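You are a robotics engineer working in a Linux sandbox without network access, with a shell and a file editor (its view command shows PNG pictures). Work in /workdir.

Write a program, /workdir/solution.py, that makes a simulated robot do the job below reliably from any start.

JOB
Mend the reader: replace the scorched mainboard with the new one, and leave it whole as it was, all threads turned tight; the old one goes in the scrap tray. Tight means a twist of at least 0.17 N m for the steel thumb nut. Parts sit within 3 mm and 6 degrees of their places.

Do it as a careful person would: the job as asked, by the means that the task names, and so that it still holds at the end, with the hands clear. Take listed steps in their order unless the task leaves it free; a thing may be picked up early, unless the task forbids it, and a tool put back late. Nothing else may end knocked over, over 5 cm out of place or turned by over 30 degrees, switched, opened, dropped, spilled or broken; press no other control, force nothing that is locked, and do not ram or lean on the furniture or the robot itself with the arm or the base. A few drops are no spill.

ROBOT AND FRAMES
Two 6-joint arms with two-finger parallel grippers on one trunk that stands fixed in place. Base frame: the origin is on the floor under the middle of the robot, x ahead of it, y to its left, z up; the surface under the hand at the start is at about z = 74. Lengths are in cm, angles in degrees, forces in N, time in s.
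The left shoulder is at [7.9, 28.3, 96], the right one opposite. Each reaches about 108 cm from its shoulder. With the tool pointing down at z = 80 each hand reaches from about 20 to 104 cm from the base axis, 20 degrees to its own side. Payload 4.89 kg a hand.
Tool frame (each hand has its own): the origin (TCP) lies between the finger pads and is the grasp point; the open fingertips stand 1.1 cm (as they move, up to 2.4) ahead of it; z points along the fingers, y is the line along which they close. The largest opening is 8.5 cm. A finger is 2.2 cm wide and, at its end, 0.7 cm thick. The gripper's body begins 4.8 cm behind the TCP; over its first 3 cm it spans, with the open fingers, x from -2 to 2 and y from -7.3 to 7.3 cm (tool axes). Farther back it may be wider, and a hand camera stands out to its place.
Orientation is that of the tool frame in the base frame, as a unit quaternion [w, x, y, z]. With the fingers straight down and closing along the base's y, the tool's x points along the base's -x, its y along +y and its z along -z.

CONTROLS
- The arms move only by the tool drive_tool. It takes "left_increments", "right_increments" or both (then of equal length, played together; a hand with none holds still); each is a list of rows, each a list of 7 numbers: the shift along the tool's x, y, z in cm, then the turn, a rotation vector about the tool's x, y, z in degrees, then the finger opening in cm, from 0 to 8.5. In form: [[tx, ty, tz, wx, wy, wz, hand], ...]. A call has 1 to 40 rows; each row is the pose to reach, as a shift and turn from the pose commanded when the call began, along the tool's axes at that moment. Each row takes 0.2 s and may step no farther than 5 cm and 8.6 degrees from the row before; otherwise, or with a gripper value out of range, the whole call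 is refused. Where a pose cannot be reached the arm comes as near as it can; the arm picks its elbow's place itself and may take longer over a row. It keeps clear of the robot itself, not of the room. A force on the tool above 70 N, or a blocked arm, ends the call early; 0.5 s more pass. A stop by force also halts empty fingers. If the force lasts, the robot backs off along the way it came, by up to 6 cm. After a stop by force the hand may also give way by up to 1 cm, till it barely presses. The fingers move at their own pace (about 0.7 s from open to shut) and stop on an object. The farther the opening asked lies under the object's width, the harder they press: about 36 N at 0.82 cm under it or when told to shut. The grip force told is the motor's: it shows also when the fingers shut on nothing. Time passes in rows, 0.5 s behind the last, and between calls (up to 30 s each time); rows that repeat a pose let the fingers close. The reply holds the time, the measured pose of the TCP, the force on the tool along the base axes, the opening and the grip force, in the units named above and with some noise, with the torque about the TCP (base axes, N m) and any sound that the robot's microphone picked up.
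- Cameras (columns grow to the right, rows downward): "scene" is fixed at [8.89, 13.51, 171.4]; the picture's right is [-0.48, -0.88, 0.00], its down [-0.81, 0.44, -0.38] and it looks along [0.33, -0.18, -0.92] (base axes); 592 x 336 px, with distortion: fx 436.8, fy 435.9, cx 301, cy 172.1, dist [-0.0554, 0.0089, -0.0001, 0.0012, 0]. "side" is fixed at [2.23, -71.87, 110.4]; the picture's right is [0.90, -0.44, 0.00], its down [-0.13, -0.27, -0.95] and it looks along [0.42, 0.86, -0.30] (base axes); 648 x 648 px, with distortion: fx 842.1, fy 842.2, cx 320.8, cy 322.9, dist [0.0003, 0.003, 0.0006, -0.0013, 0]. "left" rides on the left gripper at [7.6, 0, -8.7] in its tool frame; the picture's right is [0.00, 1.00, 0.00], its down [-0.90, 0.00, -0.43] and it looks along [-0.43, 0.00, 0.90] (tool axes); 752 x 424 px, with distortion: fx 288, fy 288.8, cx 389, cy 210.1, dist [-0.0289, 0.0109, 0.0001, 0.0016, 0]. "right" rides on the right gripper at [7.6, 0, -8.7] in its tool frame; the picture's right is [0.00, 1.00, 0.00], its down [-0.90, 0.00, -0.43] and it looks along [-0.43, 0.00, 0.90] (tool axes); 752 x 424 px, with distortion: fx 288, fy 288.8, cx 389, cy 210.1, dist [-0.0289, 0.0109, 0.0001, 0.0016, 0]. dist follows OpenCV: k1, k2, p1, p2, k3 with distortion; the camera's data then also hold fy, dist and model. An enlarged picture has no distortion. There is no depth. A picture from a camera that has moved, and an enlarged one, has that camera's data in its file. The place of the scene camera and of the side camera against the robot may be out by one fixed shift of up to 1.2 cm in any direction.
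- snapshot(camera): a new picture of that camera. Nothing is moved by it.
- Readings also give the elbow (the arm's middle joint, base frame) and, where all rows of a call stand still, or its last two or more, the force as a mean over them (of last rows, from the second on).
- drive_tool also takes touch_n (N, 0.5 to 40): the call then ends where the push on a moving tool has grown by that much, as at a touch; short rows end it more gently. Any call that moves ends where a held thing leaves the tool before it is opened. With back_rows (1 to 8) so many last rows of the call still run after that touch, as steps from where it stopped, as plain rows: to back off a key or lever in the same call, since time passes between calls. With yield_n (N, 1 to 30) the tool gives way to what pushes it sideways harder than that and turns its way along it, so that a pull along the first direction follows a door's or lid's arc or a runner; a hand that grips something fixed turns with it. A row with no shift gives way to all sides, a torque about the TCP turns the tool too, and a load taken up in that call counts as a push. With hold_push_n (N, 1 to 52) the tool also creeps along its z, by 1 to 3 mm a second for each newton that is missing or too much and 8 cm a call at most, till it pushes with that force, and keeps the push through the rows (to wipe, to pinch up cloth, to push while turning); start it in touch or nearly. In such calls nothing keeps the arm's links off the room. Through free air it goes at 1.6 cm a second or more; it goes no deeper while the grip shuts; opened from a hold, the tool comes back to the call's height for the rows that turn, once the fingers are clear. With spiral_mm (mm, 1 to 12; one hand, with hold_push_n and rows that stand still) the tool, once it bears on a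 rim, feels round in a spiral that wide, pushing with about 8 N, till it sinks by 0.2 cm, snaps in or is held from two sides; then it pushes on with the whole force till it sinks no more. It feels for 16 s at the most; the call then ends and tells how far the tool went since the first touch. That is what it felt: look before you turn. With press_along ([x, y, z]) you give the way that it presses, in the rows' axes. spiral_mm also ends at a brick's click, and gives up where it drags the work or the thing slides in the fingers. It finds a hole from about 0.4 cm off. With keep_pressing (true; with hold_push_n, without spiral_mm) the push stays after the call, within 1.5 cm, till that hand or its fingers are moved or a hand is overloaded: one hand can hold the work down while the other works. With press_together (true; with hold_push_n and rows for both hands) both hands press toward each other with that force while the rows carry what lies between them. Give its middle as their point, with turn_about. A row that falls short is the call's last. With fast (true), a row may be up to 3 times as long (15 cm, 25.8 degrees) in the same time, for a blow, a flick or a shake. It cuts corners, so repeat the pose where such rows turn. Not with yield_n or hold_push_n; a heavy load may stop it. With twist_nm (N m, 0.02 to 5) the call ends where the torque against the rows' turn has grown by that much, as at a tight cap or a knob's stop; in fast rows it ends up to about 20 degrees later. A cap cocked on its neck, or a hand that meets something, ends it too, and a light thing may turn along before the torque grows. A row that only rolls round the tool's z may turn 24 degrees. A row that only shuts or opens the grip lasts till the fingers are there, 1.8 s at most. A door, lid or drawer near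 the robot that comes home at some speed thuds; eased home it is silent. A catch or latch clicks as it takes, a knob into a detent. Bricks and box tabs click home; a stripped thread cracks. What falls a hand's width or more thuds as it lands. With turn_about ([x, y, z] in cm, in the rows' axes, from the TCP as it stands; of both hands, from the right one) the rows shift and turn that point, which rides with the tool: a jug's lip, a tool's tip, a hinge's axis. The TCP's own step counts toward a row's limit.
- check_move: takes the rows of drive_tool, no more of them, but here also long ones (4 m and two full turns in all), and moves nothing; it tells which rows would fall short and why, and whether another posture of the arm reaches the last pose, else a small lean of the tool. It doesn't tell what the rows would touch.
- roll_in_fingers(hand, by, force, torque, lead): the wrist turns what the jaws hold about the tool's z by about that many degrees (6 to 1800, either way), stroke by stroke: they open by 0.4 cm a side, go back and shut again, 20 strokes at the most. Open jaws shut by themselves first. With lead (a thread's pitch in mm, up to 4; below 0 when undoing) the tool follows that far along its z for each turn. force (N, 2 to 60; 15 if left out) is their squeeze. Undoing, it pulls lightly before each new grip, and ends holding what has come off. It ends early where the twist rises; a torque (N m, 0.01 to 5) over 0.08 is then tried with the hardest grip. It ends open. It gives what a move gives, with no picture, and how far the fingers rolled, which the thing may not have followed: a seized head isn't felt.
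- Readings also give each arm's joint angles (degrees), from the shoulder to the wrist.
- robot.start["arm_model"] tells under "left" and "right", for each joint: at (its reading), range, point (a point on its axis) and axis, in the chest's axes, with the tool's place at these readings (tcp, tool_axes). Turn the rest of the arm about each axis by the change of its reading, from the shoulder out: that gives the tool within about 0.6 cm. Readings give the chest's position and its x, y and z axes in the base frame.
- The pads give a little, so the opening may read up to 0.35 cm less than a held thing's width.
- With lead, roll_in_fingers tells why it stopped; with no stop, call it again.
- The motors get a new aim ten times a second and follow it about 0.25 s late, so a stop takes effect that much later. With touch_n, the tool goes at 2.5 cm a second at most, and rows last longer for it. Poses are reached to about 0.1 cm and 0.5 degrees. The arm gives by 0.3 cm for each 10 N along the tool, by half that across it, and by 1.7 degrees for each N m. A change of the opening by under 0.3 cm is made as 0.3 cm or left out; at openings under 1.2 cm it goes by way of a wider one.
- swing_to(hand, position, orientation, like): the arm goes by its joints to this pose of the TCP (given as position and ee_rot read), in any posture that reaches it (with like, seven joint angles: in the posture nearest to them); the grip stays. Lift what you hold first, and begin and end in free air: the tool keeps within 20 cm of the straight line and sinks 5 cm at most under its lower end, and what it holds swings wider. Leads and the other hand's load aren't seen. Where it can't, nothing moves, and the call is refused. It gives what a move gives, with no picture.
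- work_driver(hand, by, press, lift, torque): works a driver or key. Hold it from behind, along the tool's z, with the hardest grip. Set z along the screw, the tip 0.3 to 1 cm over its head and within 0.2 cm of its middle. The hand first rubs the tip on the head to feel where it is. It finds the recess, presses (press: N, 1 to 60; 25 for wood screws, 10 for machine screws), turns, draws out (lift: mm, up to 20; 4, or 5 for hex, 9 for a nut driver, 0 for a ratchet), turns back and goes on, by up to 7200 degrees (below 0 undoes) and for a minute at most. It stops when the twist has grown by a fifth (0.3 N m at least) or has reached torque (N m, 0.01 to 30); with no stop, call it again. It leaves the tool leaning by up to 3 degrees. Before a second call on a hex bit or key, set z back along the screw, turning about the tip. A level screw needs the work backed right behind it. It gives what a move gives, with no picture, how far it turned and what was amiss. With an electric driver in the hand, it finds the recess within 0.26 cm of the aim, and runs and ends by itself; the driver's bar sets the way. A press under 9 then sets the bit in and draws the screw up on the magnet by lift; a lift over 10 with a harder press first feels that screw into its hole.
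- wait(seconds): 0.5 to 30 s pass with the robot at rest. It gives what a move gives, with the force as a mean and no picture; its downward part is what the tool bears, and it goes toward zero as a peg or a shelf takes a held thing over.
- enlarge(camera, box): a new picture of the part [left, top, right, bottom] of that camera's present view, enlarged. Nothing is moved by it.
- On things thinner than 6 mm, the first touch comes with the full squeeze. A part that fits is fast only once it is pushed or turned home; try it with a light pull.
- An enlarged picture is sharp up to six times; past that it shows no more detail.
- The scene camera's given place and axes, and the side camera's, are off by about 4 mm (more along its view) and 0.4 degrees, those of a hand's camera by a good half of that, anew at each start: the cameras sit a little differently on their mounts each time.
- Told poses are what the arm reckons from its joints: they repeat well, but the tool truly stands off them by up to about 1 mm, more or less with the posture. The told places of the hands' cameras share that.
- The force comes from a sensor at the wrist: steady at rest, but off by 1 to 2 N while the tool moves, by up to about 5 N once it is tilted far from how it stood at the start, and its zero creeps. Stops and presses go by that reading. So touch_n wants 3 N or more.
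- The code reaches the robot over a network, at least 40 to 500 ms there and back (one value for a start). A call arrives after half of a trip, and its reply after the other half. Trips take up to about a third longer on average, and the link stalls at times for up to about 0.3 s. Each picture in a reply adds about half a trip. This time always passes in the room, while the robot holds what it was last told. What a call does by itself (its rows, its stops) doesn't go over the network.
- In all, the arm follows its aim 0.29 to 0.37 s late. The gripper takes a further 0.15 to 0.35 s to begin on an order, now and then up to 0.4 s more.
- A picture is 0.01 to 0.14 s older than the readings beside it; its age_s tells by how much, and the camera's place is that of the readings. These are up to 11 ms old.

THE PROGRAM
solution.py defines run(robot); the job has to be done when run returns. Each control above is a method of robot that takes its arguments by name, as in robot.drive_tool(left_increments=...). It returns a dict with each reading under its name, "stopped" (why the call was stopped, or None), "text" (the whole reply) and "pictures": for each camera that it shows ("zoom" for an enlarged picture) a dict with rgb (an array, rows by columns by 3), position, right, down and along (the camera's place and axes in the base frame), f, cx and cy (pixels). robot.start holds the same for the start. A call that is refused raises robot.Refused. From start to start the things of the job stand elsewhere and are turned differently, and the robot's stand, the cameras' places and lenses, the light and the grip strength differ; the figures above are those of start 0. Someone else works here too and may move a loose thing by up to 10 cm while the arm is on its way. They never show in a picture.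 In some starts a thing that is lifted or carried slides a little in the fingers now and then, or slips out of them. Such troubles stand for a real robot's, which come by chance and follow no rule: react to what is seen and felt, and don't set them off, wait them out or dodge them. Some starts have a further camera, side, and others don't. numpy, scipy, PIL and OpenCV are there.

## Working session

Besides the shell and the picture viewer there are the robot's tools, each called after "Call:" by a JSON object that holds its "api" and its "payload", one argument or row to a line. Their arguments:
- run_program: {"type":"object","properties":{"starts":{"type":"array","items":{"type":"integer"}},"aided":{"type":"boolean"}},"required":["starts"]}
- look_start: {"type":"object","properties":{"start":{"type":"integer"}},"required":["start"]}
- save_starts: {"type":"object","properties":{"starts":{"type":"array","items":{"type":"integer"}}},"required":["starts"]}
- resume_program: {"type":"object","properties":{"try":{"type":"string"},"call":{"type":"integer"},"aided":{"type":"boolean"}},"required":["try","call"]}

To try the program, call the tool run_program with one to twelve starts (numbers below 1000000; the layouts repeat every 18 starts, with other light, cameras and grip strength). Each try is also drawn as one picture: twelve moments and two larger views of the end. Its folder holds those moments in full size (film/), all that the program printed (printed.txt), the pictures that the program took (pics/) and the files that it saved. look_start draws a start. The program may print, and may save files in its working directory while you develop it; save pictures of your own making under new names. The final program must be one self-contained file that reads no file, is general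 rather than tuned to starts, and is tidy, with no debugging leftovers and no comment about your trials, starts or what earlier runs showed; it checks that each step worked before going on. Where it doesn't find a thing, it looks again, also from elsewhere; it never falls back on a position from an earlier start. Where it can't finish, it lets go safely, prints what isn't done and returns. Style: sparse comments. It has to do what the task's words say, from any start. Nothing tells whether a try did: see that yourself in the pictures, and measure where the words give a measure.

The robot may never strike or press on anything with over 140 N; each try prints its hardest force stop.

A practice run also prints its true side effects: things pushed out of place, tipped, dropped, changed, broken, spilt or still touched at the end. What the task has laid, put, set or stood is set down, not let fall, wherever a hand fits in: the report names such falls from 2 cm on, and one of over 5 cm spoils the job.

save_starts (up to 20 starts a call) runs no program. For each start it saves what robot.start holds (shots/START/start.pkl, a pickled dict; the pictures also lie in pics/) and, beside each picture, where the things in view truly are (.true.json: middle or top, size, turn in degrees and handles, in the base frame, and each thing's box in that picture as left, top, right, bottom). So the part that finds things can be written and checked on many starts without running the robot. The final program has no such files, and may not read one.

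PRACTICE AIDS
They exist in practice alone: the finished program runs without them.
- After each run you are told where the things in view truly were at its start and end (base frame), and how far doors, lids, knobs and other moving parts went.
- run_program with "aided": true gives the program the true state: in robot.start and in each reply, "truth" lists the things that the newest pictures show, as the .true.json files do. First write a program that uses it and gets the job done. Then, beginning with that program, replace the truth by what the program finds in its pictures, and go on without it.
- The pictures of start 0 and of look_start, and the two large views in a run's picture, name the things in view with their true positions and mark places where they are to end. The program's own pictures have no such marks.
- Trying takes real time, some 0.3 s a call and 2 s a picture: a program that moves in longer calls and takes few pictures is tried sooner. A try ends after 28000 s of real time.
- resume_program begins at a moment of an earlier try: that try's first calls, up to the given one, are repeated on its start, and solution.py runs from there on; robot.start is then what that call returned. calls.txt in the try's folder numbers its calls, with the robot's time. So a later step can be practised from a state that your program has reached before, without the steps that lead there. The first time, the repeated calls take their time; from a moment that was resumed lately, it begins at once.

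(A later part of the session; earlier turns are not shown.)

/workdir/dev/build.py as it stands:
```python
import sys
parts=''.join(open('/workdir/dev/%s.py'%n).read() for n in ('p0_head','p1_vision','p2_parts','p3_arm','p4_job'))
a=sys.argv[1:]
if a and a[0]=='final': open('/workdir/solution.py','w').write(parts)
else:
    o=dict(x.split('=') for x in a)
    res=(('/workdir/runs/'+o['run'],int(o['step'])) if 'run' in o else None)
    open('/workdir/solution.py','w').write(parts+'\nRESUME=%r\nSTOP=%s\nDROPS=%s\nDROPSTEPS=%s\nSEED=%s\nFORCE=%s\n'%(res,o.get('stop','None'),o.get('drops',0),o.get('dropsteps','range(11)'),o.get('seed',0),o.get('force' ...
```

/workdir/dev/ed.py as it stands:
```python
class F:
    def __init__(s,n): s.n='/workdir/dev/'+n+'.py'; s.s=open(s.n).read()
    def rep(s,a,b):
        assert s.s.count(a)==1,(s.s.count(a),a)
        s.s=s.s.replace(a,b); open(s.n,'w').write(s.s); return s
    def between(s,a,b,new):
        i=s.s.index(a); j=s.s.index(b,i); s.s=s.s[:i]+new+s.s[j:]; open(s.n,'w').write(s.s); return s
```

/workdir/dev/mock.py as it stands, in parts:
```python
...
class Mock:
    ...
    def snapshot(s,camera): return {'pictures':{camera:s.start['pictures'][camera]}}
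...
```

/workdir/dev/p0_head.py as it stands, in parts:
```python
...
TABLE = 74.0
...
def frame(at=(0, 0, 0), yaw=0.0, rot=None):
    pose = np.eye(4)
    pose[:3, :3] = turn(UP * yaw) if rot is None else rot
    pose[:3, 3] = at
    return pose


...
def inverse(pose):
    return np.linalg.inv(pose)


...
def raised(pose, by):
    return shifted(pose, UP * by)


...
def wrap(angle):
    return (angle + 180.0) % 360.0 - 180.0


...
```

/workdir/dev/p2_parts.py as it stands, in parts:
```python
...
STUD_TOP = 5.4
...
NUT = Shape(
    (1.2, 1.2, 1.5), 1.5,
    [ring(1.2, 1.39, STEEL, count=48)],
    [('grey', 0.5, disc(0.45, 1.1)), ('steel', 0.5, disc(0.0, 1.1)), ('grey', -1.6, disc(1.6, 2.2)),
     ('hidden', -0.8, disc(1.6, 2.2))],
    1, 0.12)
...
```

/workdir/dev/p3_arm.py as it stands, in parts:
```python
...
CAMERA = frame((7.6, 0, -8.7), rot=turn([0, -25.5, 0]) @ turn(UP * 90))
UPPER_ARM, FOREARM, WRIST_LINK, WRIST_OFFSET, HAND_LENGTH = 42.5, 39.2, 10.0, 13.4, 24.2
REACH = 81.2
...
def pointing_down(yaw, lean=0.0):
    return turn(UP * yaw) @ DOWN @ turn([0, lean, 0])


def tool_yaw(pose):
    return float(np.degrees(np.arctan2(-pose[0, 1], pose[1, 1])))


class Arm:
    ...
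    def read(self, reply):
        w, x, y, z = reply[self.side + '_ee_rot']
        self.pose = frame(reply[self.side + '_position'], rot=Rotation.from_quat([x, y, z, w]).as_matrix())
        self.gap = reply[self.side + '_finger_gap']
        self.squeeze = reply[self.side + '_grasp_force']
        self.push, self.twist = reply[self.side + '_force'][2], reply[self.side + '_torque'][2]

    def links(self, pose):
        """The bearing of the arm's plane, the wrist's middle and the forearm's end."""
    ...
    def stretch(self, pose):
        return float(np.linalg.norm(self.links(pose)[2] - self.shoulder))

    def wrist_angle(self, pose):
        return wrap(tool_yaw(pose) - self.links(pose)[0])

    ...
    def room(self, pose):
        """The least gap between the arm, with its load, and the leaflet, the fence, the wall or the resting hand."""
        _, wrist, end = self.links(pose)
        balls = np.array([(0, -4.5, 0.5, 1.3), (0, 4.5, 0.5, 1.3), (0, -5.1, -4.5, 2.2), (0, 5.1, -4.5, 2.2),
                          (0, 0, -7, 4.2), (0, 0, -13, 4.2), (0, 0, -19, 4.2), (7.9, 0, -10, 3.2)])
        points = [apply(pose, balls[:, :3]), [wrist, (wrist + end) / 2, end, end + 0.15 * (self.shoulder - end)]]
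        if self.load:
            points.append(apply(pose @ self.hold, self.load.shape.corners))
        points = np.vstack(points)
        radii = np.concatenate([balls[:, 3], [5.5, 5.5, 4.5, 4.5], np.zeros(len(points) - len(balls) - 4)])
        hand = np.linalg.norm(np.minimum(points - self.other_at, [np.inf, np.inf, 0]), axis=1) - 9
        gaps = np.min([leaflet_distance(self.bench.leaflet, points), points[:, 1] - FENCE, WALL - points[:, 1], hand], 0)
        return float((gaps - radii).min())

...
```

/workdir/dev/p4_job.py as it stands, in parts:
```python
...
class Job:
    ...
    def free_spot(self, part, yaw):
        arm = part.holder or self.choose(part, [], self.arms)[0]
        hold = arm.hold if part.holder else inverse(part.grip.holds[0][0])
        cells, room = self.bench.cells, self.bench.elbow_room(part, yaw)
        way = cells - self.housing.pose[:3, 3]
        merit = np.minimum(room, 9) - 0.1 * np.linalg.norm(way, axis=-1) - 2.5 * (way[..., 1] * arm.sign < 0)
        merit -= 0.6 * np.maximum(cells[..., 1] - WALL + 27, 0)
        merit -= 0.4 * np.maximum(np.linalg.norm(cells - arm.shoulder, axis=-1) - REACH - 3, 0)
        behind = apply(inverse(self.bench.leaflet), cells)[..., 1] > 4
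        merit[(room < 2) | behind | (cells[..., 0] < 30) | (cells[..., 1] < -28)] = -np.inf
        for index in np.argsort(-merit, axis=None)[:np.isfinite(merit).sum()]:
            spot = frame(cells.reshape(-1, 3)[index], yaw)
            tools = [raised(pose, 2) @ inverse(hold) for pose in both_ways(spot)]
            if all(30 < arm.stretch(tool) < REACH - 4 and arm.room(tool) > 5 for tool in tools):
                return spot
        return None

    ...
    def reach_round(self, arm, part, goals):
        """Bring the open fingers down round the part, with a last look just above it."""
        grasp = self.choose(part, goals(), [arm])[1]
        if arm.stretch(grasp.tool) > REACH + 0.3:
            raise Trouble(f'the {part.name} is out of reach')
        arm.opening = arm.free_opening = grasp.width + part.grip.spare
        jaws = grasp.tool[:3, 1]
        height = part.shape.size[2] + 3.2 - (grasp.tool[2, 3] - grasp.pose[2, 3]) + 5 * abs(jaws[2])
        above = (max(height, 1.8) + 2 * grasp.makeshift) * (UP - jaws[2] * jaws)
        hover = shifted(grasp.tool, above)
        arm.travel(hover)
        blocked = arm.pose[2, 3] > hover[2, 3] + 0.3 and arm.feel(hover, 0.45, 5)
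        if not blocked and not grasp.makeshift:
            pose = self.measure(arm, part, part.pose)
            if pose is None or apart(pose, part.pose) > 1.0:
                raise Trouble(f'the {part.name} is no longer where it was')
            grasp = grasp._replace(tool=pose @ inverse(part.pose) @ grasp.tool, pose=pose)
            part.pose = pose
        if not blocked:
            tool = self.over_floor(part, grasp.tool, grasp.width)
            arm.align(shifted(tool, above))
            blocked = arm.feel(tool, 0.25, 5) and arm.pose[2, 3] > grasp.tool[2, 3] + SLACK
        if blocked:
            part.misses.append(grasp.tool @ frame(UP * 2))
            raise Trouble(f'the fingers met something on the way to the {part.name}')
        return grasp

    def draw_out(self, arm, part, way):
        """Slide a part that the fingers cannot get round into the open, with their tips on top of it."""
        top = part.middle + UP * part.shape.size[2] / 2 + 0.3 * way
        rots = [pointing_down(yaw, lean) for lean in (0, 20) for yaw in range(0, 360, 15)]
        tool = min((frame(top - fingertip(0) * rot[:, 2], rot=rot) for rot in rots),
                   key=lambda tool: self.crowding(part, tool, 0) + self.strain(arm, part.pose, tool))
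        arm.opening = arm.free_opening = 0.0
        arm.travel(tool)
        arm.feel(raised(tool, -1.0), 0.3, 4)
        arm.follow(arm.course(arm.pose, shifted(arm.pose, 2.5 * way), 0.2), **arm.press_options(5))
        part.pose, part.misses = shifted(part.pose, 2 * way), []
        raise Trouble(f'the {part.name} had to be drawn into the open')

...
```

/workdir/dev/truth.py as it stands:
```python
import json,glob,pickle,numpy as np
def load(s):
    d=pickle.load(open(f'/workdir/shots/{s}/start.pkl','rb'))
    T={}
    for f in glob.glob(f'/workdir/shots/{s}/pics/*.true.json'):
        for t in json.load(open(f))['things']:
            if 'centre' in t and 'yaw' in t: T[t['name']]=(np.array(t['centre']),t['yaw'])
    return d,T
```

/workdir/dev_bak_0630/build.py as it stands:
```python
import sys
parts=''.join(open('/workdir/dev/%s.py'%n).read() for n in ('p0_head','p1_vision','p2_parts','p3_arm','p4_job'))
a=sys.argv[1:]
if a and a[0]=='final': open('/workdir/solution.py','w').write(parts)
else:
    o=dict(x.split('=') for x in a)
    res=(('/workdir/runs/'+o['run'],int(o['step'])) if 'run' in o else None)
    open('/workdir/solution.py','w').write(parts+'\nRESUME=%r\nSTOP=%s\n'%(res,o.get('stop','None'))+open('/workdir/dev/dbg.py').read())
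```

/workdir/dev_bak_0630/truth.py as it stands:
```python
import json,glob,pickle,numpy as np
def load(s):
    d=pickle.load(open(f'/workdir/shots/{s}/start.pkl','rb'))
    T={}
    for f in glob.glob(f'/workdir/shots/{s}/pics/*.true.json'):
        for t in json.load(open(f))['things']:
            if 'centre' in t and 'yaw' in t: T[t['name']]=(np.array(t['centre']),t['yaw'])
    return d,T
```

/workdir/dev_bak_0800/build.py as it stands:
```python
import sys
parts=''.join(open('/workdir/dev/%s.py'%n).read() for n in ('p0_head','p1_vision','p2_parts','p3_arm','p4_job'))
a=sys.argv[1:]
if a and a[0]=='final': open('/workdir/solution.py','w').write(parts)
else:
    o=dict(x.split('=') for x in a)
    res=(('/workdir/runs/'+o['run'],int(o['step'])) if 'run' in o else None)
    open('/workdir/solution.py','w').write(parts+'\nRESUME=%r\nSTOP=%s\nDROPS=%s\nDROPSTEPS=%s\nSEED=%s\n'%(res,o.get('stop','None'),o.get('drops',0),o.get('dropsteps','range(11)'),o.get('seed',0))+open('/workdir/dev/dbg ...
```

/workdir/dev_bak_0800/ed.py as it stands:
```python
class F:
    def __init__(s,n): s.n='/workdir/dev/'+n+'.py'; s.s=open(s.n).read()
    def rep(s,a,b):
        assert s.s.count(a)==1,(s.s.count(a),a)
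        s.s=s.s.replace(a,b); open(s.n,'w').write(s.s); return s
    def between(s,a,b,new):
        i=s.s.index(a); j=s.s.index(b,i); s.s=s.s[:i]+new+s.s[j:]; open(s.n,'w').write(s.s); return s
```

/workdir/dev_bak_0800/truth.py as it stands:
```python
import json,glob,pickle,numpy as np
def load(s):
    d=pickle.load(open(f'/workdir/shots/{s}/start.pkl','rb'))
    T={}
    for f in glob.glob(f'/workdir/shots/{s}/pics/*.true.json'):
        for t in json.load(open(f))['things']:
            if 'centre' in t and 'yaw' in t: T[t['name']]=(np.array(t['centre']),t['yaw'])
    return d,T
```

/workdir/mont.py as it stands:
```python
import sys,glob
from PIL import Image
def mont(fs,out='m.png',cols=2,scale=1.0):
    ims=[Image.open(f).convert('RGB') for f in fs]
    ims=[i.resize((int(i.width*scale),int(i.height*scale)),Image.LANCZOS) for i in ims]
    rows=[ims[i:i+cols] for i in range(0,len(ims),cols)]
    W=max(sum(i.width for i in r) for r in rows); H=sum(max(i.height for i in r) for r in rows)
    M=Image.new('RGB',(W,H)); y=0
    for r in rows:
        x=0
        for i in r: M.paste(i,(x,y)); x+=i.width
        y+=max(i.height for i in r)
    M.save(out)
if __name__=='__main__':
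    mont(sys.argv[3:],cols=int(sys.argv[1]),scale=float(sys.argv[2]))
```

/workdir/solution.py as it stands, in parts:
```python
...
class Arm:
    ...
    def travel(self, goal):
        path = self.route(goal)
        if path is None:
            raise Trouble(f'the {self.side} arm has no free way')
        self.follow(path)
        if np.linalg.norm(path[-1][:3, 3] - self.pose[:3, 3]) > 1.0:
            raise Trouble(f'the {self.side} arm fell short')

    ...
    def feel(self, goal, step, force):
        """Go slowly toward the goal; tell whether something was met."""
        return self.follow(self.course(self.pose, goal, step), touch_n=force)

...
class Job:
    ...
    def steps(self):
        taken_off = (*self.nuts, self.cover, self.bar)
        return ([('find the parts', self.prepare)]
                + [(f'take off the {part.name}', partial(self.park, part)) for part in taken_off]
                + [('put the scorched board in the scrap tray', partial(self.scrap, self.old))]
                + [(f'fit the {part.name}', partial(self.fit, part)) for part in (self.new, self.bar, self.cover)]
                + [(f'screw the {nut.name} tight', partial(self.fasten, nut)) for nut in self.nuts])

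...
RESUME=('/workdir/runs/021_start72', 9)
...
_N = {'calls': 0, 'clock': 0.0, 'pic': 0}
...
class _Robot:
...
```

```bash
cd /workdir/runs; grep -v "refine\|choose\|pick left" 022_start72/log.txt | cut -c1-165 | awk -F'[][ ]+' '$2>=12 && $2<=100' | grep -v "^.\{14\}     [lr] [0-9]*  \["
```

```text
[  13  576.3]     l 22  [45.82 16.7  88.14] w-78 t0.2 gap 3.48 0.0 F [1.4, -0.2, 0.0] T [0.04, 0.19, -0.02]  
[  14  576.3]    -> first thumb nut (46.18 21.50 75.50 y180.0 t180.0) from (46.36 22.16 74.00 y6.0 t0.0) anyhow
[  14  576.3]    -> left MAKESHIFT [46.58 22.19 76.47] w-122 t22 width 2.38 cost -0.4 crowd 2.0 sink 0.27 stretch 35.3 room 6.3
[  14  576.3] draw_out left first thumb nut 
[  15  584.6]     l 32  [46.36 21.68 88.13] w69 t0.1 gap 0.0 29.4 F [0.7, -0.2, 0.3] T [0.02, 0.07, -0.01]  
[  16  592.9]     l 39 {'touch_n': 4} [46.39 21.79 77.86] w69 t0.1 gap 0.0 25.7 F [1.4, 0.2, 1.4] T [-0.02, 0.13, -0.01] stopped in row 38 (left hand): the force on 
[  18  597.5]     l 1  [47.57 23.91 77.86] w66 t0.1 gap 0.0 25.3 F [0.5, -0.5, 0.8] T [0.04, 0.04, -0.01]  
[  18  597.5]     l 14 {'hold_push_n': 5} [47.57 23.91 77.86] w66 t0.1 gap 0.0 25.3 F [0.5, -0.5, 0.8] T [0.04, 0.04, -0.01]  
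[  18  597.5] TROUBLE in draw_out the first thumb nut had to be drawn into the open
[  18  597.5] TROUBLE in pick the first thumb nut had to be drawn into the open
[  18  597.5] TROUBLE in pick the first thumb nut had to be drawn into the open
[  18  597.5] withdraw
[  19  599.5]     l 6  [47.54 23.91 88.12] w66 t0.1 gap 0.0 28.7 F [0.6, 0.1, -0.5] T [-0.02, 0.07, -0.02]  
[  20  600.5]     r 1  [ 41.89 -27.05 101.86] w-3 t0.2 gap 6.79 0.0 F [-0.3, 0.4, 0.6] T [-0.04, -0.06, 0.01]  
[  20  600.5]    -> left MAKESHIFT [46.99 23.99 76.47] w-81 t22 width 2.38 cost -0.4 crowd 0.5 sink 0.27 stretch 27.5 room 7.4
[  20  600.5] find left first thumb nut 
[  21  607.8]     l 30  [48.5  18.48 88.15] w-62 t0.0 gap 3.48 0.0 F [0.9, -0.1, -0.2] T [0.01, 0.12, -0.01]  
[  21  607.8] measure left first thumb nut  
[  23  614.1]     l 22  [51.3  24.46 88.15] w30 t0.2 gap 3.48 0.1 F [0.3, -0.3, 0.2] T [0.04, 0.01, -0.02]  
[  24  614.1]    -> first thumb nut (46.83 22.34 75.50 y180.0 t180.0) from (47.19 23.22 73.50 y0.0 t0.0) anyhow
[  24  614.1]    -> left MAKESHIFT [46.83 23.14 76.47] w-95 t22 width 2.38 cost -0.4 crowd 0.5 sink 0.27 stretch 30.0 room 8.0
[  24  614.1] reach_round left first thumb nut 
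[  24  614.1]    -> left MAKESHIFT [46.83 23.14 76.47] w-95 t22 width 2.38 cost -0.4 crowd 0.5 sink 0.27 stretch 30.0 room 8.0
[  25  621.9]     l 29  [46.81 23.14 88.31] w-95 t21.9 gap 3.48 0.0 F [1.6, 0.9, 0.9] T [-0.09, 0.18, -0.1]  
[  26  626.3]     l 18 {'touch_n': 5} [46.84 23.12 80.98] w-95 t22.1 gap 3.48 0.0 F [1.7, 0.5, 1.5] T [-0.01, 0.21, -0.1]  
[  27  627.5]     l 2  [46.85 23.12 81.26] w-95 t21.9 gap 3.48 0.1 F [1.4, 0.7, 1.0] T [-0.06, 0.17, -0.08]  
[  28  628.7]     l 2  [46.73 23.19 81.27] w-95 t22.1 gap 3.48 0.1 F [1.4, 0.4, 1.1] T [-0.01, 0.16, -0.09]  
[  29  633.5]     l 20 {'touch_n': 5} [46.85 23.11 76.69] w-95 t21.9 gap 3.48 0.1 F [0.9, 0.6, 1.6] T [-0.02, 0.09, -0.06]  
[  30  635.1]     l 1  [46.85 23.11 76.71] w-95 t21.9 gap 2.4 28.5 F [1.2, 0.5, 1.5] T [-0.02, 0.09, -0.06]  
[  31  640.0]     l 20 {'touch_n': 7} [46.84 23.12 83.92] w-95 t21.9 gap 2.4 27.9 F [1.0, 0.6, 0.5] T [-0.05, 0.12, -0.08]  
[  31  640.0] withdraw
[  32  641.0]     l 1  [46.85 23.12 83.91] w-95 t21.9 gap 2.4 28.0 F [1.0, 0.7, 0.7] T [-0.06, 0.1, -0.09]  
[  33  642.0]     r 1  [ 41.89 -27.05 101.85] w-3 t0.2 gap 6.79 0.1 F [-0.1, 0.1, 0.4] T [0.0, -0.03, 0.01]  
[  33  642.0] lay_aside left
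[  33  642.0] reserve_spot first thumb nut
[  33  642.0]    -> (54.00 8.00 74.00 y-90.0 t0.0)
[  33  642.0] set_down left 
[  34  649.1]     l 31  [52.27  6.97 82.59] w-107 t56.3 gap 2.4 28.0 F [-0.2, -0.1, -1.6] T [0.1, -0.14, -0.03]  
[  35  652.5]     l 12 {'touch_n': 5} [52.31  7.   78.9 ] w-107 t56.0 gap 2.4 28.1 F [-0.1, -0.5, -1.2] T [0.11, -0.1, 0.01]  
[  36  658.9]     l 40 {'touch_n': 4} [52.32  6.65 77.95] w-107 t56.0 gap 2.4 28.4 F [-0.4, 0.3, -1.7] T [0.06, -0.17, -0.09] stopped in row 25 (left hand): the arm 
[  37  660.3]     l 1  [52.32  6.65 77.97] w-107 t56.0 gap 3.48 0.1 F [-0.4, 0.3, -1.5] T [0.07, -0.2, -0.1]  ['hardest press of base, trunk or arm so far: 80 N']
[  38  662.3]     l 6  [52.31  6.66 87.96] w-107 t56.0 gap 3.48 0.0 F [-0.5, -0.2, -1.5] T [0.1, -0.21, -0.05]  ['hardest press of base, trunk or arm so far: 80 N']
[  38  662.3]    -> left  [54.    8.   76.92] w-113 t0 width 2.38 cost 0.0 crowd 0.0 sink 0.00 stretch 47.6 room 6.5
[  38  662.3] find left first thumb nut 
[  39  666.9]     l 18  [50.59  4.54 88.16] w-108 t0.1 gap 3.48 0.1 F [0.6, 0.2, 0.1] T [-0.03, 0.08, -0.01]  ['hardest press of base, trunk or arm so far: 80 N']
[  39  666.9] measure left first thumb nut  
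[  41  672.8]     l 22  [55.18  4.17 88.1 ] w-10 t0.1 gap 3.48 0.1 F [0.2, 0.5, 0.1] T [-0.11, 0.02, -0.01]  ['hardest press of base, trunk or arm so far: 80 N']
[  42  672.8]    -> first thumb nut (50.96 6.61 75.20 y-170.0 t90.0) from (54.00 8.00 74.00 y-150.0 t0.0) anyhow
[  42  672.8] reach_round left first thumb nut 
[  42  672.8]    -> left MAKESHIFT [49.2   6.3  77.17] w42 t22 width 2.38 cost -0.4 crowd 0.0 sink 0.00 stretch 39.3 room 13.8
[  43  678.1]     l 17  [49.2   6.27 88.36] w42 t21.8 gap 3.48 0.1 F [0.5, -0.3, 0.1] T [0.06, 0.06, 0.0]  ['hardest press of base, trunk or arm so far: 80 N']
[  44  682.1]     l 16 {'touch_n': 5} [49.21  6.28 81.68] w43 t22.3 gap 3.48 0.1 F [0.2, -0.1, 0.0] T [0.01, 0.01, -0.01]  ['hardest press of base, trunk or arm so f
[  45  683.3]     l 2  [49.2   6.29 81.67] w42 t21.8 gap 3.48 0.0 F [0.5, 0.1, 0.1] T [-0.01, 0.07, -0.02]  ['hardest press of base, trunk or arm so far: 80 N']
[  46  684.5]     l 2  [49.2   6.3  81.67] w42 t22.1 gap 3.48 0.1 F [0.0, -0.1, -0.2] T [0.02, -0.02, -0.02]  ['hardest press of base, trunk or arm so far: 80 N']
[  47  689.4]     l 20 {'touch_n': 5} [49.24  6.28 77.18] w42 t21.8 gap 3.48 0.0 F [0.4, 0.0, 0.3] T [0.0, 0.07, 0.01]  ['hardest press of base, trunk or arm so far:
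[  48  691.0]     l 1  [49.23  6.27 77.18] w42 t21.8 gap 2.33 27.9 F [0.4, -0.4, 0.0] T [0.05, 0.06, 0.02]  ['hardest press of base, trunk or arm so far: 80 N']
[  49  695.4]     l 18 {'touch_n': 7} [49.2   6.3  83.66] w42 t21.8 gap 2.33 28.0 F [0.0, 0.1, -0.3] T [-0.02, 0.0, -0.03]  ['hardest press of base, trunk or arm so 
[  49  695.4] withdraw
[  50  696.8]     l 3  [49.19  6.3  83.64] w42 t21.8 gap 2.33 28.2 F [0.0, -0.2, -0.8] T [0.03, -0.03, -0.01]  ['hardest press of base, trunk or arm so far: 80 N']
[  51  697.8]     r 1  [ 41.89 -27.05 101.85] w-3 t0.2 gap 6.79 0.1 F [0.3, 0.1, 0.5] T [0.0, 0.02, 0.02]  ['hardest press of base, trunk or arm so far: 80 N']
[  51  697.8] lay_aside left
[  51  697.8] reserve_spot first thumb nut
[  51  697.8]    -> (31.00 2.00 74.00 y10.0 t0.0)
[  51  697.8] set_down left 
[  52  706.8]     l 40  [30.85  0.46 82.58] w-47 t54.4 gap 2.33 28.0 F [0.2, -0.3, -0.9] T [0.1, -0.01, 0.01]  ['hardest press of base, trunk or arm so far: 80 N']
[  53  708.6]     l 5  [30.39  0.41 82.54] w-49 t55.8 gap 2.33 27.5 F [-0.1, 0.2, -1.7] T [0.15, -0.07, -0.04]  ['hardest press of base, trunk or arm so far: 80 N']
[  54  711.8]     l 12 {'touch_n': 5} [30.38  0.31 78.83] w-48 t56.4 gap 2.33 28.0 F [-0.1, 0.3, -1.6] T [0.1, -0.07, -0.04]  ['hardest press of base, trunk or arm s
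[  55  717.3]     l 40 {'touch_n': 4} [30.34  0.31 76.39] w-48 t56.4 gap 2.33 28.1 F [0.1, 0.3, -0.3] T [0.12, -0.06, -0.03] stopped in row 24 (left hand): the force
[  56  718.7]     l 1  [30.35  0.38 76.4 ] w-48 t56.4 gap 3.53 0.0 F [-0.3, 0.3, -1.1] T [0.11, -0.08, -0.06]  ['hardest press of base, trunk or arm so far: 80 N']
[  57  721.0]     l 7  [30.35  0.39 87.89] w-48 t56.4 gap 3.53 0.0 F [-0.4, 0.0, -1.9] T [0.21, -0.11, -0.09]  ['hardest press of base, trunk or arm so far: 80 N']
[  57  721.0]    -> left  [31.    2.   76.92] w-54 t0 width 2.38 cost 0.0 crowd 0.0 sink 0.00 stretch 35.6 room 16.5
[  57  721.0] find left first thumb nut 
[  58  725.6]     l 18  [30.59 -2.9  88.19] w-49 t0.3 gap 3.53 0.1 F [0.3, 0.4, 0.6] T [-0.07, 0.04, -0.03]  ['hardest press of base, trunk or arm so far: 80 N']
[  58  725.6] measure left first thumb nut  
[  60  731.5]     l 22  [35.81  2.24 88.07] w42 t0.5 gap 3.53 0.1 F [0.6, -0.1, 0.1] T [-0.01, 0.07, -0.01]  ['hardest press of base, trunk or arm so far: 80 N']
[  61  731.5]    -> first thumb nut (30.99 1.79 74.00 y-0.0 t0.0) from (31.00 2.00 74.00 y-110.0 t0.0) anyhow
[  61  731.5] reach_round left first thumb nut 
[  61  731.5]    -> left  [30.99  1.79 76.92] w42 t0 width 2.38 cost 0.0 crowd 0.0 sink 0.00 stretch 35.8 room 16.3
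[  62  734.8]     l 6  [30.94  1.8  88.11] w42 t0.3 gap 3.53 0.1 F [1.0, 0.6, -0.1] T [-0.08, 0.13, 0.0]  ['hardest press of base, trunk or arm so far: 80 N']
[  63  740.0]     l 22 {'touch_n': 5} [30.94  1.76 78.68] w42 t0.2 gap 3.53 0.0 F [0.7, 0.3, 0.1] T [-0.06, 0.09, -0.01]  ['hardest press of base, trunk or arm so fa
[  63  740.0] measure left first thumb nut 
[  64  740.0]    -> first thumb nut (30.93 1.78 74.00 y-0.0 t0.0) from (30.99 1.79 74.00 y-0.0 t0.0) 
[  65  742.9]     l 9 {'touch_n': 5} [30.97  1.75 76.97] w42 t0.4 gap 3.53 0.1 F [0.6, 0.3, 0.7] T [-0.07, 0.08, -0.01]  ['hardest press of base, trunk or arm so far
[  66  744.3]     l 1  [30.96  1.75 76.96] w42 t0.4 gap 2.35 28.7 F [0.4, 0.5, 0.5] T [-0.09, 0.06, -0.01]  ['hardest press of base, trunk or arm so far: 80 N']
[  67  748.5]     l 17 {'touch_n': 7} [30.93  1.85 83.28] w42 t0.4 gap 2.35 28.4 F [0.2, -0.1, -0.8] T [0.0, 0.01, -0.03]  ['hardest press of base, trunk or arm so f
[  67  748.5] find left cover 
[  68  751.0]     l 8  [40.53 14.53 83.22] w24 t0.5 gap 2.35 28.3 F [0.1, 0.0, 0.2] T [-0.02, 0.01, -0.01]  ['hardest press of base, trunk or arm so far: 80 N']
[  68  751.0] measure left cover  
[  69  751.0]    -> cover (39.61 14.53 76.00 y63.4 t0.0) from (39.61 14.56 76.00 y63.5 t0.0) 
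[  69  751.0] gauge left
[  70  751.0]    -> hold change [-0.04 -0.01 -0.03] [ 0. -0. -0.]
[  70  751.0] insert left 
[  70  751.0]    -> tool [36.94  9.06 81.59]
[  71  753.8]     l 7  [36.88  9.07 83.23] w33 t0.5 gap 2.35 28.4 F [0.6, 0.2, 0.0] T [-0.03, 0.08, -0.02]  ['hardest press of base, trunk or arm so far: 80 N']
[  72  755.0]     l 2  [37.01  9.05 83.32] w33 t0.5 gap 2.35 27.8 F [0.2, 0.2, -0.2] T [-0.02, 0.02, -0.02]  ['hardest press of base, trunk or arm so far: 80 N']
[  73  756.3]     l 2  [36.98  9.06 83.29] w33 t0.0 gap 2.35 28.4 F [0.6, 0.4, 0.3] T [-0.05, 0.07, -0.01]  ['hardest press of base, trunk or arm so far: 80 N']
[  74  758.9]     l 17 {'touch_n': 5} [36.87  9.09 82.28] w33 t0.0 gap 2.33 27.7 F [0.4, 0.3, 0.0] T [-0.01, 0.09, 0.0] stopped in row 10 (left hand): the force on t
[  74  758.9] wiggle left 
[  76  765.5]     l 1  [36.92  9.03 81.56] w33 t0.3 gap 2.33 27.6 F [0.3, 0.3, -2.3] T [-0.11, 0.03, 0.03]  ['hardest press of base, trunk or arm so far: 80 N']
[  76  765.5]     l 24 {'hold_push_n': 8} [36.92  9.03 81.56] w33 t0.3 gap 2.33 27.6 F [0.3, 0.3, -2.3] T [-0.11, 0.03, 0.03]  ['hardest press of base, trunk or arm 
[  77  766.9]     l 1  [36.93  9.02 81.67] w33 t0.3 gap 3.43 0.1 F [0.1, 0.6, 0.1] T [-0.09, 0.01, -0.01]  ['hardest press of base, trunk or arm so far: 80 N']
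[  78  768.4]     l 3  [36.92  9.04 83.14] w33 t0.3 gap 3.43 0.1 F [0.5, 0.0, -0.1] T [-0.02, 0.07, -0.01]  ['hardest press of base, trunk or arm so far: 80 N']
[  78  768.4] withdraw
[  79  769.8]     l 3  [36.91  9.05 83.25] w33 t0.3 gap 3.43 0.1 F [0.9, 0.3, -0.4] T [-0.06, 0.13, 0.0]  ['hardest press of base, trunk or arm so far: 80 N']
[  80  770.8]     r 1  [ 41.89 -27.05 101.85] w-3 t0.2 gap 6.79 0.0 F [0.3, -0.1, 0.6] T [0.03, 0.04, 0.0]  ['hardest press of base, trunk or arm so far: 80 N']
[  80  770.8]    -> left  [36.88  9.07 81.52] w48 t0 width 2.38 cost 0.0 crowd 0.0 sink 0.00 stretch 34.5 room 21.9
[  80  770.8] find left cover 
[  81  772.7]     l 5  [40.06 14.76 86.06] w39 t0.2 gap 3.43 0.1 F [1.0, -0.3, 0.4] T [0.02, 0.12, 0.0]  ['hardest press of base, trunk or arm so far: 80 N']
[  81  772.7] measure left cover  
[  82  772.7]    -> cover (39.59 14.37 76.00 y64.1 t0.0) from (39.61 14.53 76.00 y63.4 t0.0) 
[  82  772.7] measure left first thumb nut 
[  83  772.7]    -> first thumb nut (36.89 8.94 78.60 y64.1 t0.0) from (36.93 8.88 78.60 y64.1 t0.0) 
[  83  772.7]    -> left  [36.89  8.94 81.52] w49 t0 width 2.38 cost 0.0 crowd 0.0 sink 0.00 stretch 34.6 room 21.8
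[  83  772.7] find left cover 
[  84  774.9]     l 3  [40.11 14.5  86.  ] w40 t0.3 gap 3.43 0.0 F [0.4, 0.2, 0.5] T [-0.04, 0.06, -0.01]  ['hardest press of base, trunk or arm so far: 80 N']
[  84  774.9] measure left cover  
[  85  774.9]    -> cover (39.60 14.37 76.00 y64.1 t0.0) from (39.59 14.37 76.00 y64.1 t0.0) 
[  85  774.9] measure left first thumb nut 
[  86  774.9]    -> first thumb nut (36.89 8.95 78.60 y64.1 t0.0) from (36.94 8.88 78.60 y64.1 t0.0) 
[  86  774.9] reach_round left first thumb nut 
[  86  774.9]    -> left  [36.89  8.95 81.52] w49 t0 width 2.38 cost 0.0 crowd 0.0 sink 0.00 stretch 34.6 room 21.8
[  87  777.4]     l 5  [36.85  8.94 83.3 ] w49 t0.2 gap 3.43 0.1 F [0.7, 0.5, 0.1] T [-0.08, 0.08, -0.02]  ['hardest press of base, trunk or arm so far: 80 N']
[  87  777.4] measure left first thumb nut 
[  88  777.4]    -> first thumb nut (36.88 8.96 78.60 y64.1 t0.0) from (36.89 8.95 78.60 y64.1 t0.0) 
[  89  780.3]     l 9 {'touch_n': 5} [36.86  8.9  81.55] w49 t0.3 gap 3.43 0.1 F [0.4, 0.4, 0.4] T [-0.07, 0.05, 0.0]  ['hardest press of base, trunk or arm so far: 
[  89  780.3] screw_down left first thumb nut
[  90  783.7]     l 8  [36.87  8.91 81.55] w160 t0.3 gap 2.35 28.5 F [0.7, 0.5, 0.4] T [-0.06, 0.07, -0.01]  ['hardest press of base, trunk or arm so far: 80 N']
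[  92  789.2]     l 1  [36.88  8.97 81.44] w-160 t0.5 gap 2.33 27.7 F [2.5, -1.3, 0.4] T [0.0, 0.01, -0.03]  ['hardest press of base, trunk or arm so far: 80 N']
[  92  789.2]     l 14 {'twist_nm': 0.1, 'hold_push_n': 4} [36.88  8.97 81.44] w-160 t0.5 gap 2.33 27.7 F [2.5, -1.3, 0.4] T [0.0, 0.01, -0.03]  ['hardest press of b
[  93  794.6]     l 17  [36.87  8.96 81.46] w160 t0.2 gap 2.35 28.2 F [0.2, 0.0, 0.4] T [-0.01, 0.05, 0.0]  ['hardest press of base, trunk or arm so far: 80 N']
[  95  800.6]     l 1  [36.89  8.97 81.39] w-160 t0.2 gap 2.35 27.5 F [0.3, 0.2, 0.4] T [-0.06, 0.02, -0.04]  ['hardest press of base, trunk or arm so far: 80 N']
[  95  800.6]     l 14 {'twist_nm': 0.1, 'hold_push_n': 4} [36.89  8.97 81.39] w-160 t0.2 gap 2.35 27.5 F [0.3, 0.2, 0.4] T [-0.06, 0.02, -0.04]  ['hardest press of 
[  96  806.2]     l 17  [36.88  8.95 81.34] w160 t0.1 gap 2.4 28.6 F [0.7, -0.1, 0.3] T [0.0, 0.1, -0.01]  ['hardest press of base, trunk or arm so far: 80 N']
[  98  811.2]     l 1  [36.92  8.97 81.25] w-160 t0.2 gap 2.4 28.2 F [0.6, 0.3, 0.4] T [-0.08, 0.03, -0.03]  ['hardest press of base, trunk or arm so far: 80 N']
[  98  811.2]     l 14 {'twist_nm': 0.1, 'hold_push_n': 4} [36.92  8.97 81.25] w-160 t0.2 gap 2.4 28.2 F [0.6, 0.3, 0.4] T [-0.08, 0.03, -0.03]  ['hardest press of b
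[  99  816.6]     l 17  [36.92  8.95 81.26] w160 t0.2 gap 2.33 27.2 F [0.0, -0.3, 0.7] T [-0.05, 0.08, -0.01]  ['hardest press of base, trunk or arm so far: 80 N']
```

```bash
cd /workdir/runs/022_start72; grep "^\[  3[4-7] " log.txt | cut -c1-420; ls film; grep -l "hardest press" ../0*/log.txt; cd /workdir; python mont.py 3 0.5 runs/022_start72/film/0[6-9]* runs/022_start72/film/1[01]*
```

```text
[  34  649.1]     l 31  [52.27  6.97 82.59] w-107 t56.3 gap 2.4 28.0 F [-0.2, -0.1, -1.6] T [0.1, -0.14, -0.03]  
[  35  652.5]     l 12 {'touch_n': 5} [52.31  7.   78.9 ] w-107 t56.0 gap 2.4 28.1 F [-0.1, -0.5, -1.2] T [0.11, -0.1, 0.01]  
[  36  658.9]     l 40 {'touch_n': 4} [52.32  6.65 77.95] w-107 t56.0 gap 2.4 28.4 F [-0.4, 0.3, -1.7] T [0.06, -0.17, -0.09] stopped in row 25 (left hand): the arm was blocked (forearm on something outside); the com ['the left forearm leant on something, up to 80 N', 'hardest press of base, trunk or arm so far: 80 N']
[  37  660.3]     l 1  [52.32  6.65 77.97] w-107 t56.0 gap 3.48 0.1 F [-0.4, 0.3, -1.5] T [0.07, -0.2, -0.1]  ['hardest press of base, trunk or arm so far: 80 N']
00_0s.png
01_44s.png
02_78s.png
03_132s.png
04_192s.png
05_241s.png
06_342s.png
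07_424s.png
08_585s.png
09_817s.png
10_911s.png
11_1040s.png
../015_start1/log.txt
../022_start72/log.txt
```

View /workdir/m.png

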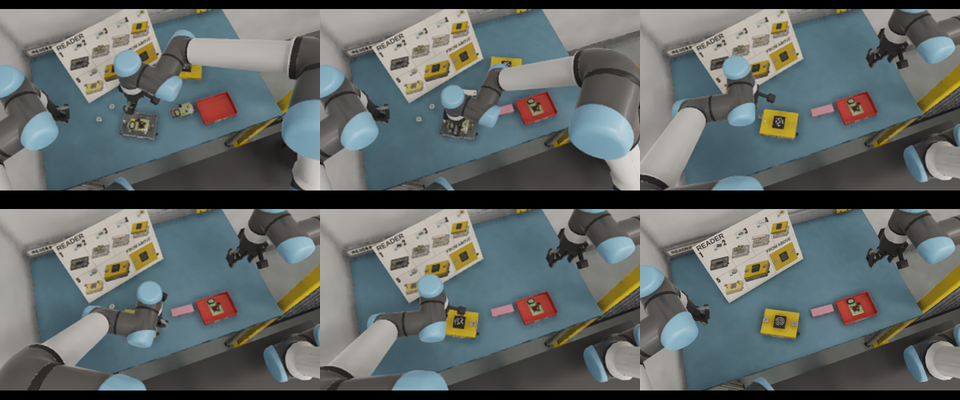

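```bash
cd /workdir/dev; grep -m3 "leant\|hardest press" ../runs/015_start1/log.txt | cut -c1-300; cat > t16.py <<'EOF'
import pickle
from truth import load
exec(''.join(open('/workdir/dev/%s.py'%n).read() for n in ('p0_head','p1_vision','p2_parts','p3_arm','p4_job')))
d,T=load(0)
class R: start=d
j=Job(R); arm=j.arms[0]
for at,w,lean in (((52.32,6.65,77.95),-107,56),((30.34,.31,76.39),-48,56.4)):
  for s in (1,-1):
    best=min((frame(at,rot=pointing_down(y,s*lean)) for y in range(360)),key=lambda p:abs(wrap(arm.wrist_angle(p)-w)))
    b,wr,e=arm.links(best); print(at,s,round(tool_yaw(best)),round(b),wr.round(1),e.round(1))
m=d['arm_model']['left']
for k,v in m.items(): print(k,v)
EOF
python t16.py
```

```text
[ 126  337.0]     l 9  [71.14 44.26 83.1 ] w-122 t0.5 gap 2.59 40.9 F [0.0, -0.3, 0.2] T [0.05, -0.01, 0.0]  ['the left forearm leant on something, up to 12 N']
[ 129  339.0]     l 1  [71.14 44.26 83.1 ] w-122 t0.5 gap 2.59 41.1 F [-0.3, -0.2, 0.3] T [0.02, -0.05, 0.01]  ['the left forearm leant on something, up to 13 N']
[ 130  340.1]     r 1  [ 42.02 -26.98 101.94] w-3 t0.0 gap 8.52 0.1 F [0.0, 1.0, -0.2] T [-0.13, -0.01, 0.01]  ['the left forearm leant on something, up to 13 N']
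(52.32, 6.65, 77.95) 1 -150 -43 [34.9 -3.4 91.5] [37.4 12.7 87.5]
(52.32, 6.65, 77.95) -1 -110 -3 [59.2 25.5 91.5] [50.8 39.4 95.4]
(30.34, 0.31, 76.39) 1 -110 -62 [ 23.4 -18.6  89.8] [31.9 -6.1 96.9]
(30.34, 0.31, 76.39) -1 -72 -24 [24.1 19.5 89.8] [23.  34.6 82.7]
at [-7.9, -13.02, 0.01, 123.3, 110.37, 89.98, -7.92]
range [[-170.0, 170.0], [-95.0, 112.0], [0.0, 0.0], [2.0, 164.0], [-66.0, 273.0], [-170.0, 170.0], [-175.0, 175.0]]
point [[6.0, 42.0, 0.0], [7.9, 28.33, 0.0], [7.9, 28.33, 0.0], [-3.39, 39.99, 41.41], [33.03, 45.04, 27.82], [34.78, 32.46, 27.82], [44.7, 33.84, 17.84]]
axis [[0.0, 0.0, -1.0], [-0.1374, 0.9905, 0.0], [0.0, 0.0, 0.0], [-0.1374, 0.9905, 0.0], [0.1374, -0.9905, 0.0], [0.9905, 0.1374, 0.0016], [-0.0016, 0.0001, 1.0]]
slides [False, False, False, False, False, False, False]
tcp [44.72, 33.84, 3.63]
tool_axes [[-1.0, 0.0004, -0.0016], [0.0004, 1.0, -0.0001], [0.0016, -0.0001, -1.0]]
```

```bash
cd /workdir/dev; python build.py run=021_start72 step=9; cat >> /workdir/solution.py <<'EOF'

def run(robot):
    r = _Robot(robot); _N['rng'] = np.random.default_rng(0)
    st = _pk.load(open(RESUME[0] + '/state%d.pkl' % RESUME[1], 'rb'))
    r.start = dict(robot.start); r.start['pictures'] = st['pictures']
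    job = Job(r); job.steps(); arm, right = job.arms
    job.nuts[0].astray = True
    for lean, z in ((0, 90), (56, 88)):
        arm.travel(frame((52.32, 6.98, z), rot=pointing_down(-150, lean)))
    arm.feel(frame((52.32, 6.98, 79.2), rot=pointing_down(-150, 56)), 0.35, 5)
    print(_N['last']['text'])
    print(arm.links(arm.pose))
    for cam in ('scene', 'side', 'right'):
        try:
            cv2.imwrite(cam + '.png', r.snapshot(camera=cam)['pictures'][cam]['rgb'][..., ::-1])
        except Exception as e: print(cam, e)
EOF
```

```text
(no output)
```

Call:
{"api": "resume_program", "payload": {
  "try": "021_start72",
  "call": 241
}}

```text
start 72: the program ran to its end; ended at 566 s after 6 calls; force stops 0; side effects: none; picture: runs/023_start72/film.png
truly, at the start (base frame, cm): reader housing middle [39.4, 14.5, 76.7], turned -117.0 degrees; mainboard middle [40.0, -5.5, 75.9], turned -3.0 degrees; yellow cover middle [39.7, 15.1, 77.8], turned -117.0 degrees; steel thumb nut middle [42.5, 20.6, 78.8], turned -117.0 degrees; steel thumb nut middle [37.0, 9.7, 78.8], turned -117.0 degrees; scrap tray top [36.0, -20.3, 74.4], turned -90.0 degrees; spare rest middle [40.0, -5.5, 74.7], turned -93.0 degrees; scrap tray middle [36.0, -20.3, 75.3], turned -90.0 degrees; leaflet middle [72.7, 16.3, 87.3], turned -74.0 degrees
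truly, at the end (base frame, cm): 
clock: 565.6
left_position: [52.27, 6.95, 79.19]
left_ee_rot: [-0.122, 0.854, 0.226, 0.453]
left_force: [-0.1, -0.3, -0.7]
left_torque: [0.07, -0.1, 0.0]
left_finger_gap: 6.29
left_grasp_force: 0.0
left_joint angles: [42.8, 45.3, 0.0, 116.2, 185.3, 142.2, -119.4]
left_elbow: [27.71, 21.0, 125.88]
right_position: [41.89, -27.05, 101.86]
right_ee_rot: [0.001, 0.004, 1.0, 0.001]
right_force: [0.2, 0.1, 0.2]
right_torque: [-0.01, 0.0, 0.0]
right_finger_gap: 6.79
right_grasp_force: 0.0
right_joint angles: [2.4, -15.3, 0.0, 121.5, 106.4, 89.9, 2.8]
right_elbow: [-5.2, -41.82, 137.0]
left joints allow a turn about the tool's z of: [50.0, -290.0]
chest position: [0.02, -0.01, 96.0]
chest axes: [[1.0, 0.0, 0.0], [0.0, 1.0, 0.0], [0.0, 0.0, 1.0]]
(-42.82335504521309, array([34.88879388, -3.04294782, 92.74266276]), array([37.2825436 , 13.00835228, 88.71951382]))
```

```bash
cd /workdir; ls runs/023_start72/*.png; python mont.py 2 0.8 runs/023_start72/scene.png runs/023_start72/right.png $(ls runs/023_start72/side.png 2>/dev/null)
```

```text
runs/023_start72/film.png
runs/023_start72/right.png
runs/023_start72/scene.png
runs/023_start72/side.png
```

View /workdir/m.png

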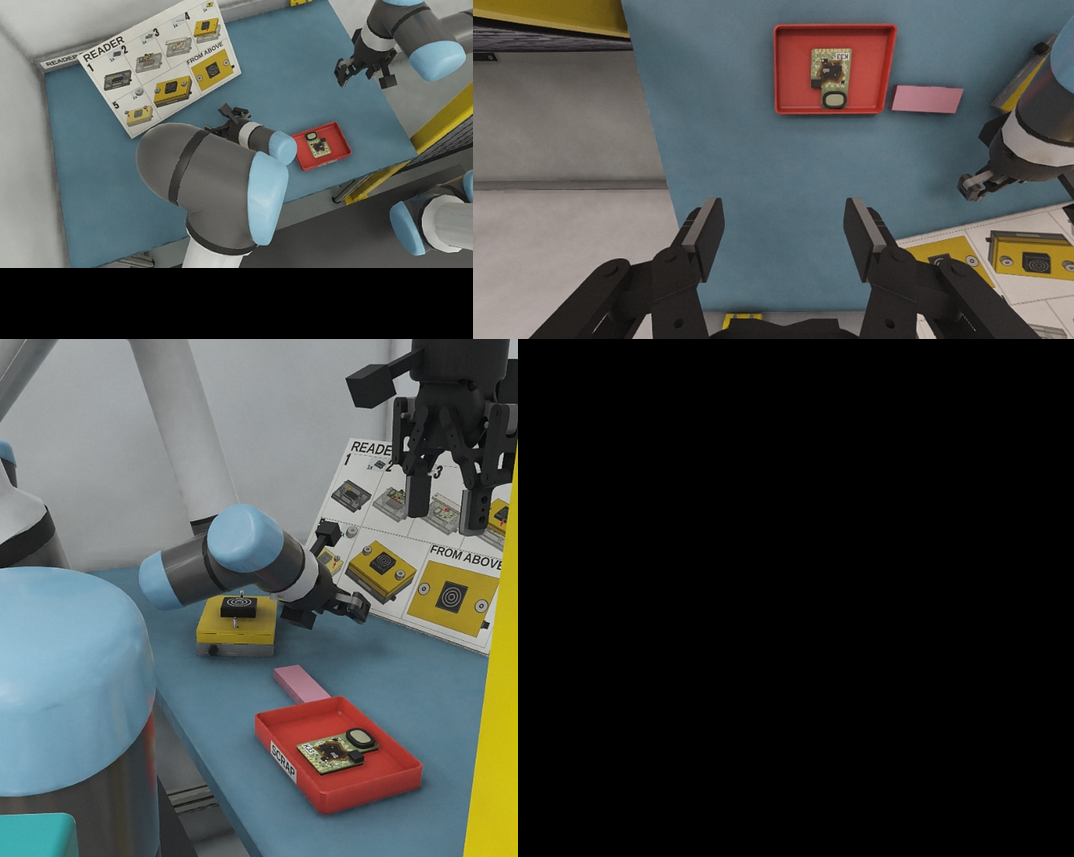

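```bash
cd /workdir/dev; cat > e11.py <<'EOF'
from ed import F
f=F('p3_arm')
f.rep('''"""The least gap between the arm, with its load, and the leaflet, the fence, the wall or the resting hand."""''',
      '''"""The least gap from the arm and its load to the leaflet, fence, wall or resting hand, or under its wrist."""''')
f.rep('''        return float((gaps - radii).min())''','''        return float(min((gaps - radii).min(), min(wrist[2], end[2]) - WRIST_BULK - TABLE - STUD_TOP))''')
f.rep('''UPPER_ARM, FOREARM, WRIST_LINK, WRIST_OFFSET, HAND_LENGTH = 42.5, 39.2, 10.0, 13.4, 24.2''','''WRIST_LINK, WRIST_OFFSET, WRIST_BULK, HAND_LENGTH = 10.0, 13.4, 9.0, 24.2''')
f=F('p4_job')
f.rep("hold = arm.hold if part.holder else inverse(part.grip.holds[0][0])","hold = arm.hold if part.holder and part.shape is not NUT else inverse(part.grip.holds[0][0])")
f.rep('''        if arm.stretch(grasp.tool) > REACH + 0.3:''','''        if arm.stretch(grasp.tool) > REACH + 0.3 or arm.room(grasp.tool) < -1:''')
f.rep('''        arm.travel(tool)
        if arm.feel(raised(tool, doubt), 0.35, 5) or not arm.feel(raised(tool, -doubt), 0.12, 4):''','''        arm.travel(tool)
        if arm.room(tool) < 0 or arm.feel(raised(tool, doubt), 0.35, 5) or not arm.feel(raised(tool, -doubt), 0.12, 4):''')
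EOF
python e11.py; grep -n "UPPER_ARM\|FOREARM" *.py | grep -v "^e"; (python mock.py 0 1 2 3 4 5 6 7 8 > m1.txt 2>&1 & python mock.py 9 10 11 12 13 14 15 16 17 > m2.txt 2>&1; wait); cut -c1-170 m1.txt m2.txt; python build.py drops=1
```

```text
0 clock 613 room 2.8 stretch 70.5 w 160 cpu 11 nut:l0 nut:l0 cov:l0 bar:l0 boa:r0 boa:r0 bar:l0 cov:l0 nut:l0 nut:l0 nut:l0 nut:l0
1 clock 615 room 2.6 stretch 69.3 w 160 cpu 10 nut:l0 nut:l0 cov:l0 bar:l0 boa:r0 boa:r0 bar:l0 cov:l0 nut:l0 nut:l0 nut:l0 nut:l0
2 clock 599 room 3.4 stretch 63.1 w 160 cpu 11 nut:l0 nut:l0 cov:l0 bar:l0 boa:r0 boa:r0 bar:l0 cov:l0 nut:l0 nut:l0 nut:l0 nut:l0
3 clock 615 room 1.7 stretch 62.2 w 160 cpu 12 nut:l0 nut:l0 cov:l0 bar:l0 boa:r0 boa:r0 bar:l0 cov:l0 nut:l0 nut:l0 nut:l0 nut:l0
4 clock 605 room 3.8 stretch 60.3 w 160 cpu 12 nut:l0 nut:l0 cov:l0 bar:l0 boa:r0 boa:r0 bar:l0 cov:l0 nut:l0 nut:l0 nut:l0 nut:l0
5 clock 604 room 2.4 stretch 56.4 w 161 cpu 12 nut:l0 nut:l0 cov:l0 bar:l0 boa:r0 boa:r0 bar:l0 cov:l0 nut:l0 nut:l0 nut:l0 nut:l0
6 clock 609 room 1.6 stretch 77.4 w 160 cpu 12 nut:l0 nut:l0 cov:l0 bar:l0 boa:r0 boa:r0 bar:l0 cov:l0 nut:l0 nut:l0 nut:l0 nut:l0
7 clock 621 room 3.0 stretch 72.1 w 160 cpu 12 nut:l0 nut:l0 cov:l0 bar:l0 boa:r0 boa:r0 bar:l0 cov:l0 nut:l0 nut:l0 nut:l0 nut:l0
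8 clock 606 room 2.8 stretch 74.8 w 160 cpu 12 nut:l0 nut:l0 cov:l0 bar:l0 boa:r0 boa:r0 bar:l0 cov:l0 nut:l0 nut:l0 nut:l0 nut:l0
9 clock 630 room 2.8 stretch 73.0 w 161 cpu 11 nut:l0 nut:l0 cov:l0 bar:l0 boa:r0 boa:r0 bar:l0 cov:l0 nut:l0 nut:l0 nut:l0 nut:l0
10 clock 612 room 4.3 stretch 74.3 w 160 cpu 11 nut:l0 nut:l0 cov:l0 bar:l0 boa:r0 boa:r0 bar:l0 cov:l0 nut:l0 nut:l0 nut:l0 nut:l0
11 clock 632 room 1.6 stretch 81.1 w 160 cpu 11 nut:l0 nut:l0 cov:l0 bar:l0 boa:r0 boa:r16 bar:l0 cov:l0 nut:l0 nut:l0 nut:l0 nut:l0
12 clock 612 room 0.3 stretch 63.9 w 160 cpu 12 nut:l0 nut:l0 cov:l0 bar:l0 boa:r0 boa:r0 bar:l0 cov:l0 nut:l0 nut:l0 nut:l0 nut:l0
13 clock 606 room 1.0 stretch 59.0 w 160 cpu 11 nut:l0 nut:l0 cov:l0 bar:l0 boa:r0 boa:r0 bar:l0 cov:l0 nut:l0 nut:l0 nut:l0 nut:l0
14 clock 606 room 3.3 stretch 72.8 w 160 cpu 12 nut:l0 nut:l0 cov:l0 bar:l0 boa:r0 boa:r0 bar:l0 cov:l0 nut:l0 nut:l0 nut:l0 nut:l0
15 clock 642 room 4.3 stretch 81.2 w 160 cpu 13 nut:l0 nut:r0 cov:l0 bar:l0 boa:r0 boa:r0 bar:l0 cov:l0 nut:l0 nut:l0 nut:l12 nut:r0
16 clock 605 room 2.8 stretch 61.5 w 160 cpu 12 nut:l0 nut:l0 cov:l0 bar:l0 boa:r0 boa:r0 bar:l0 cov:l0 nut:l0 nut:l0 nut:l0 nut:l0
17 clock 610 room 1.3 stretch 79.8 w 160 cpu 12 nut:l0 nut:l0 cov:l0 bar:l0 boa:r0 boa:r0 bar:l0 cov:l0 nut:l0 nut:l0 nut:l0 nut:l0
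```

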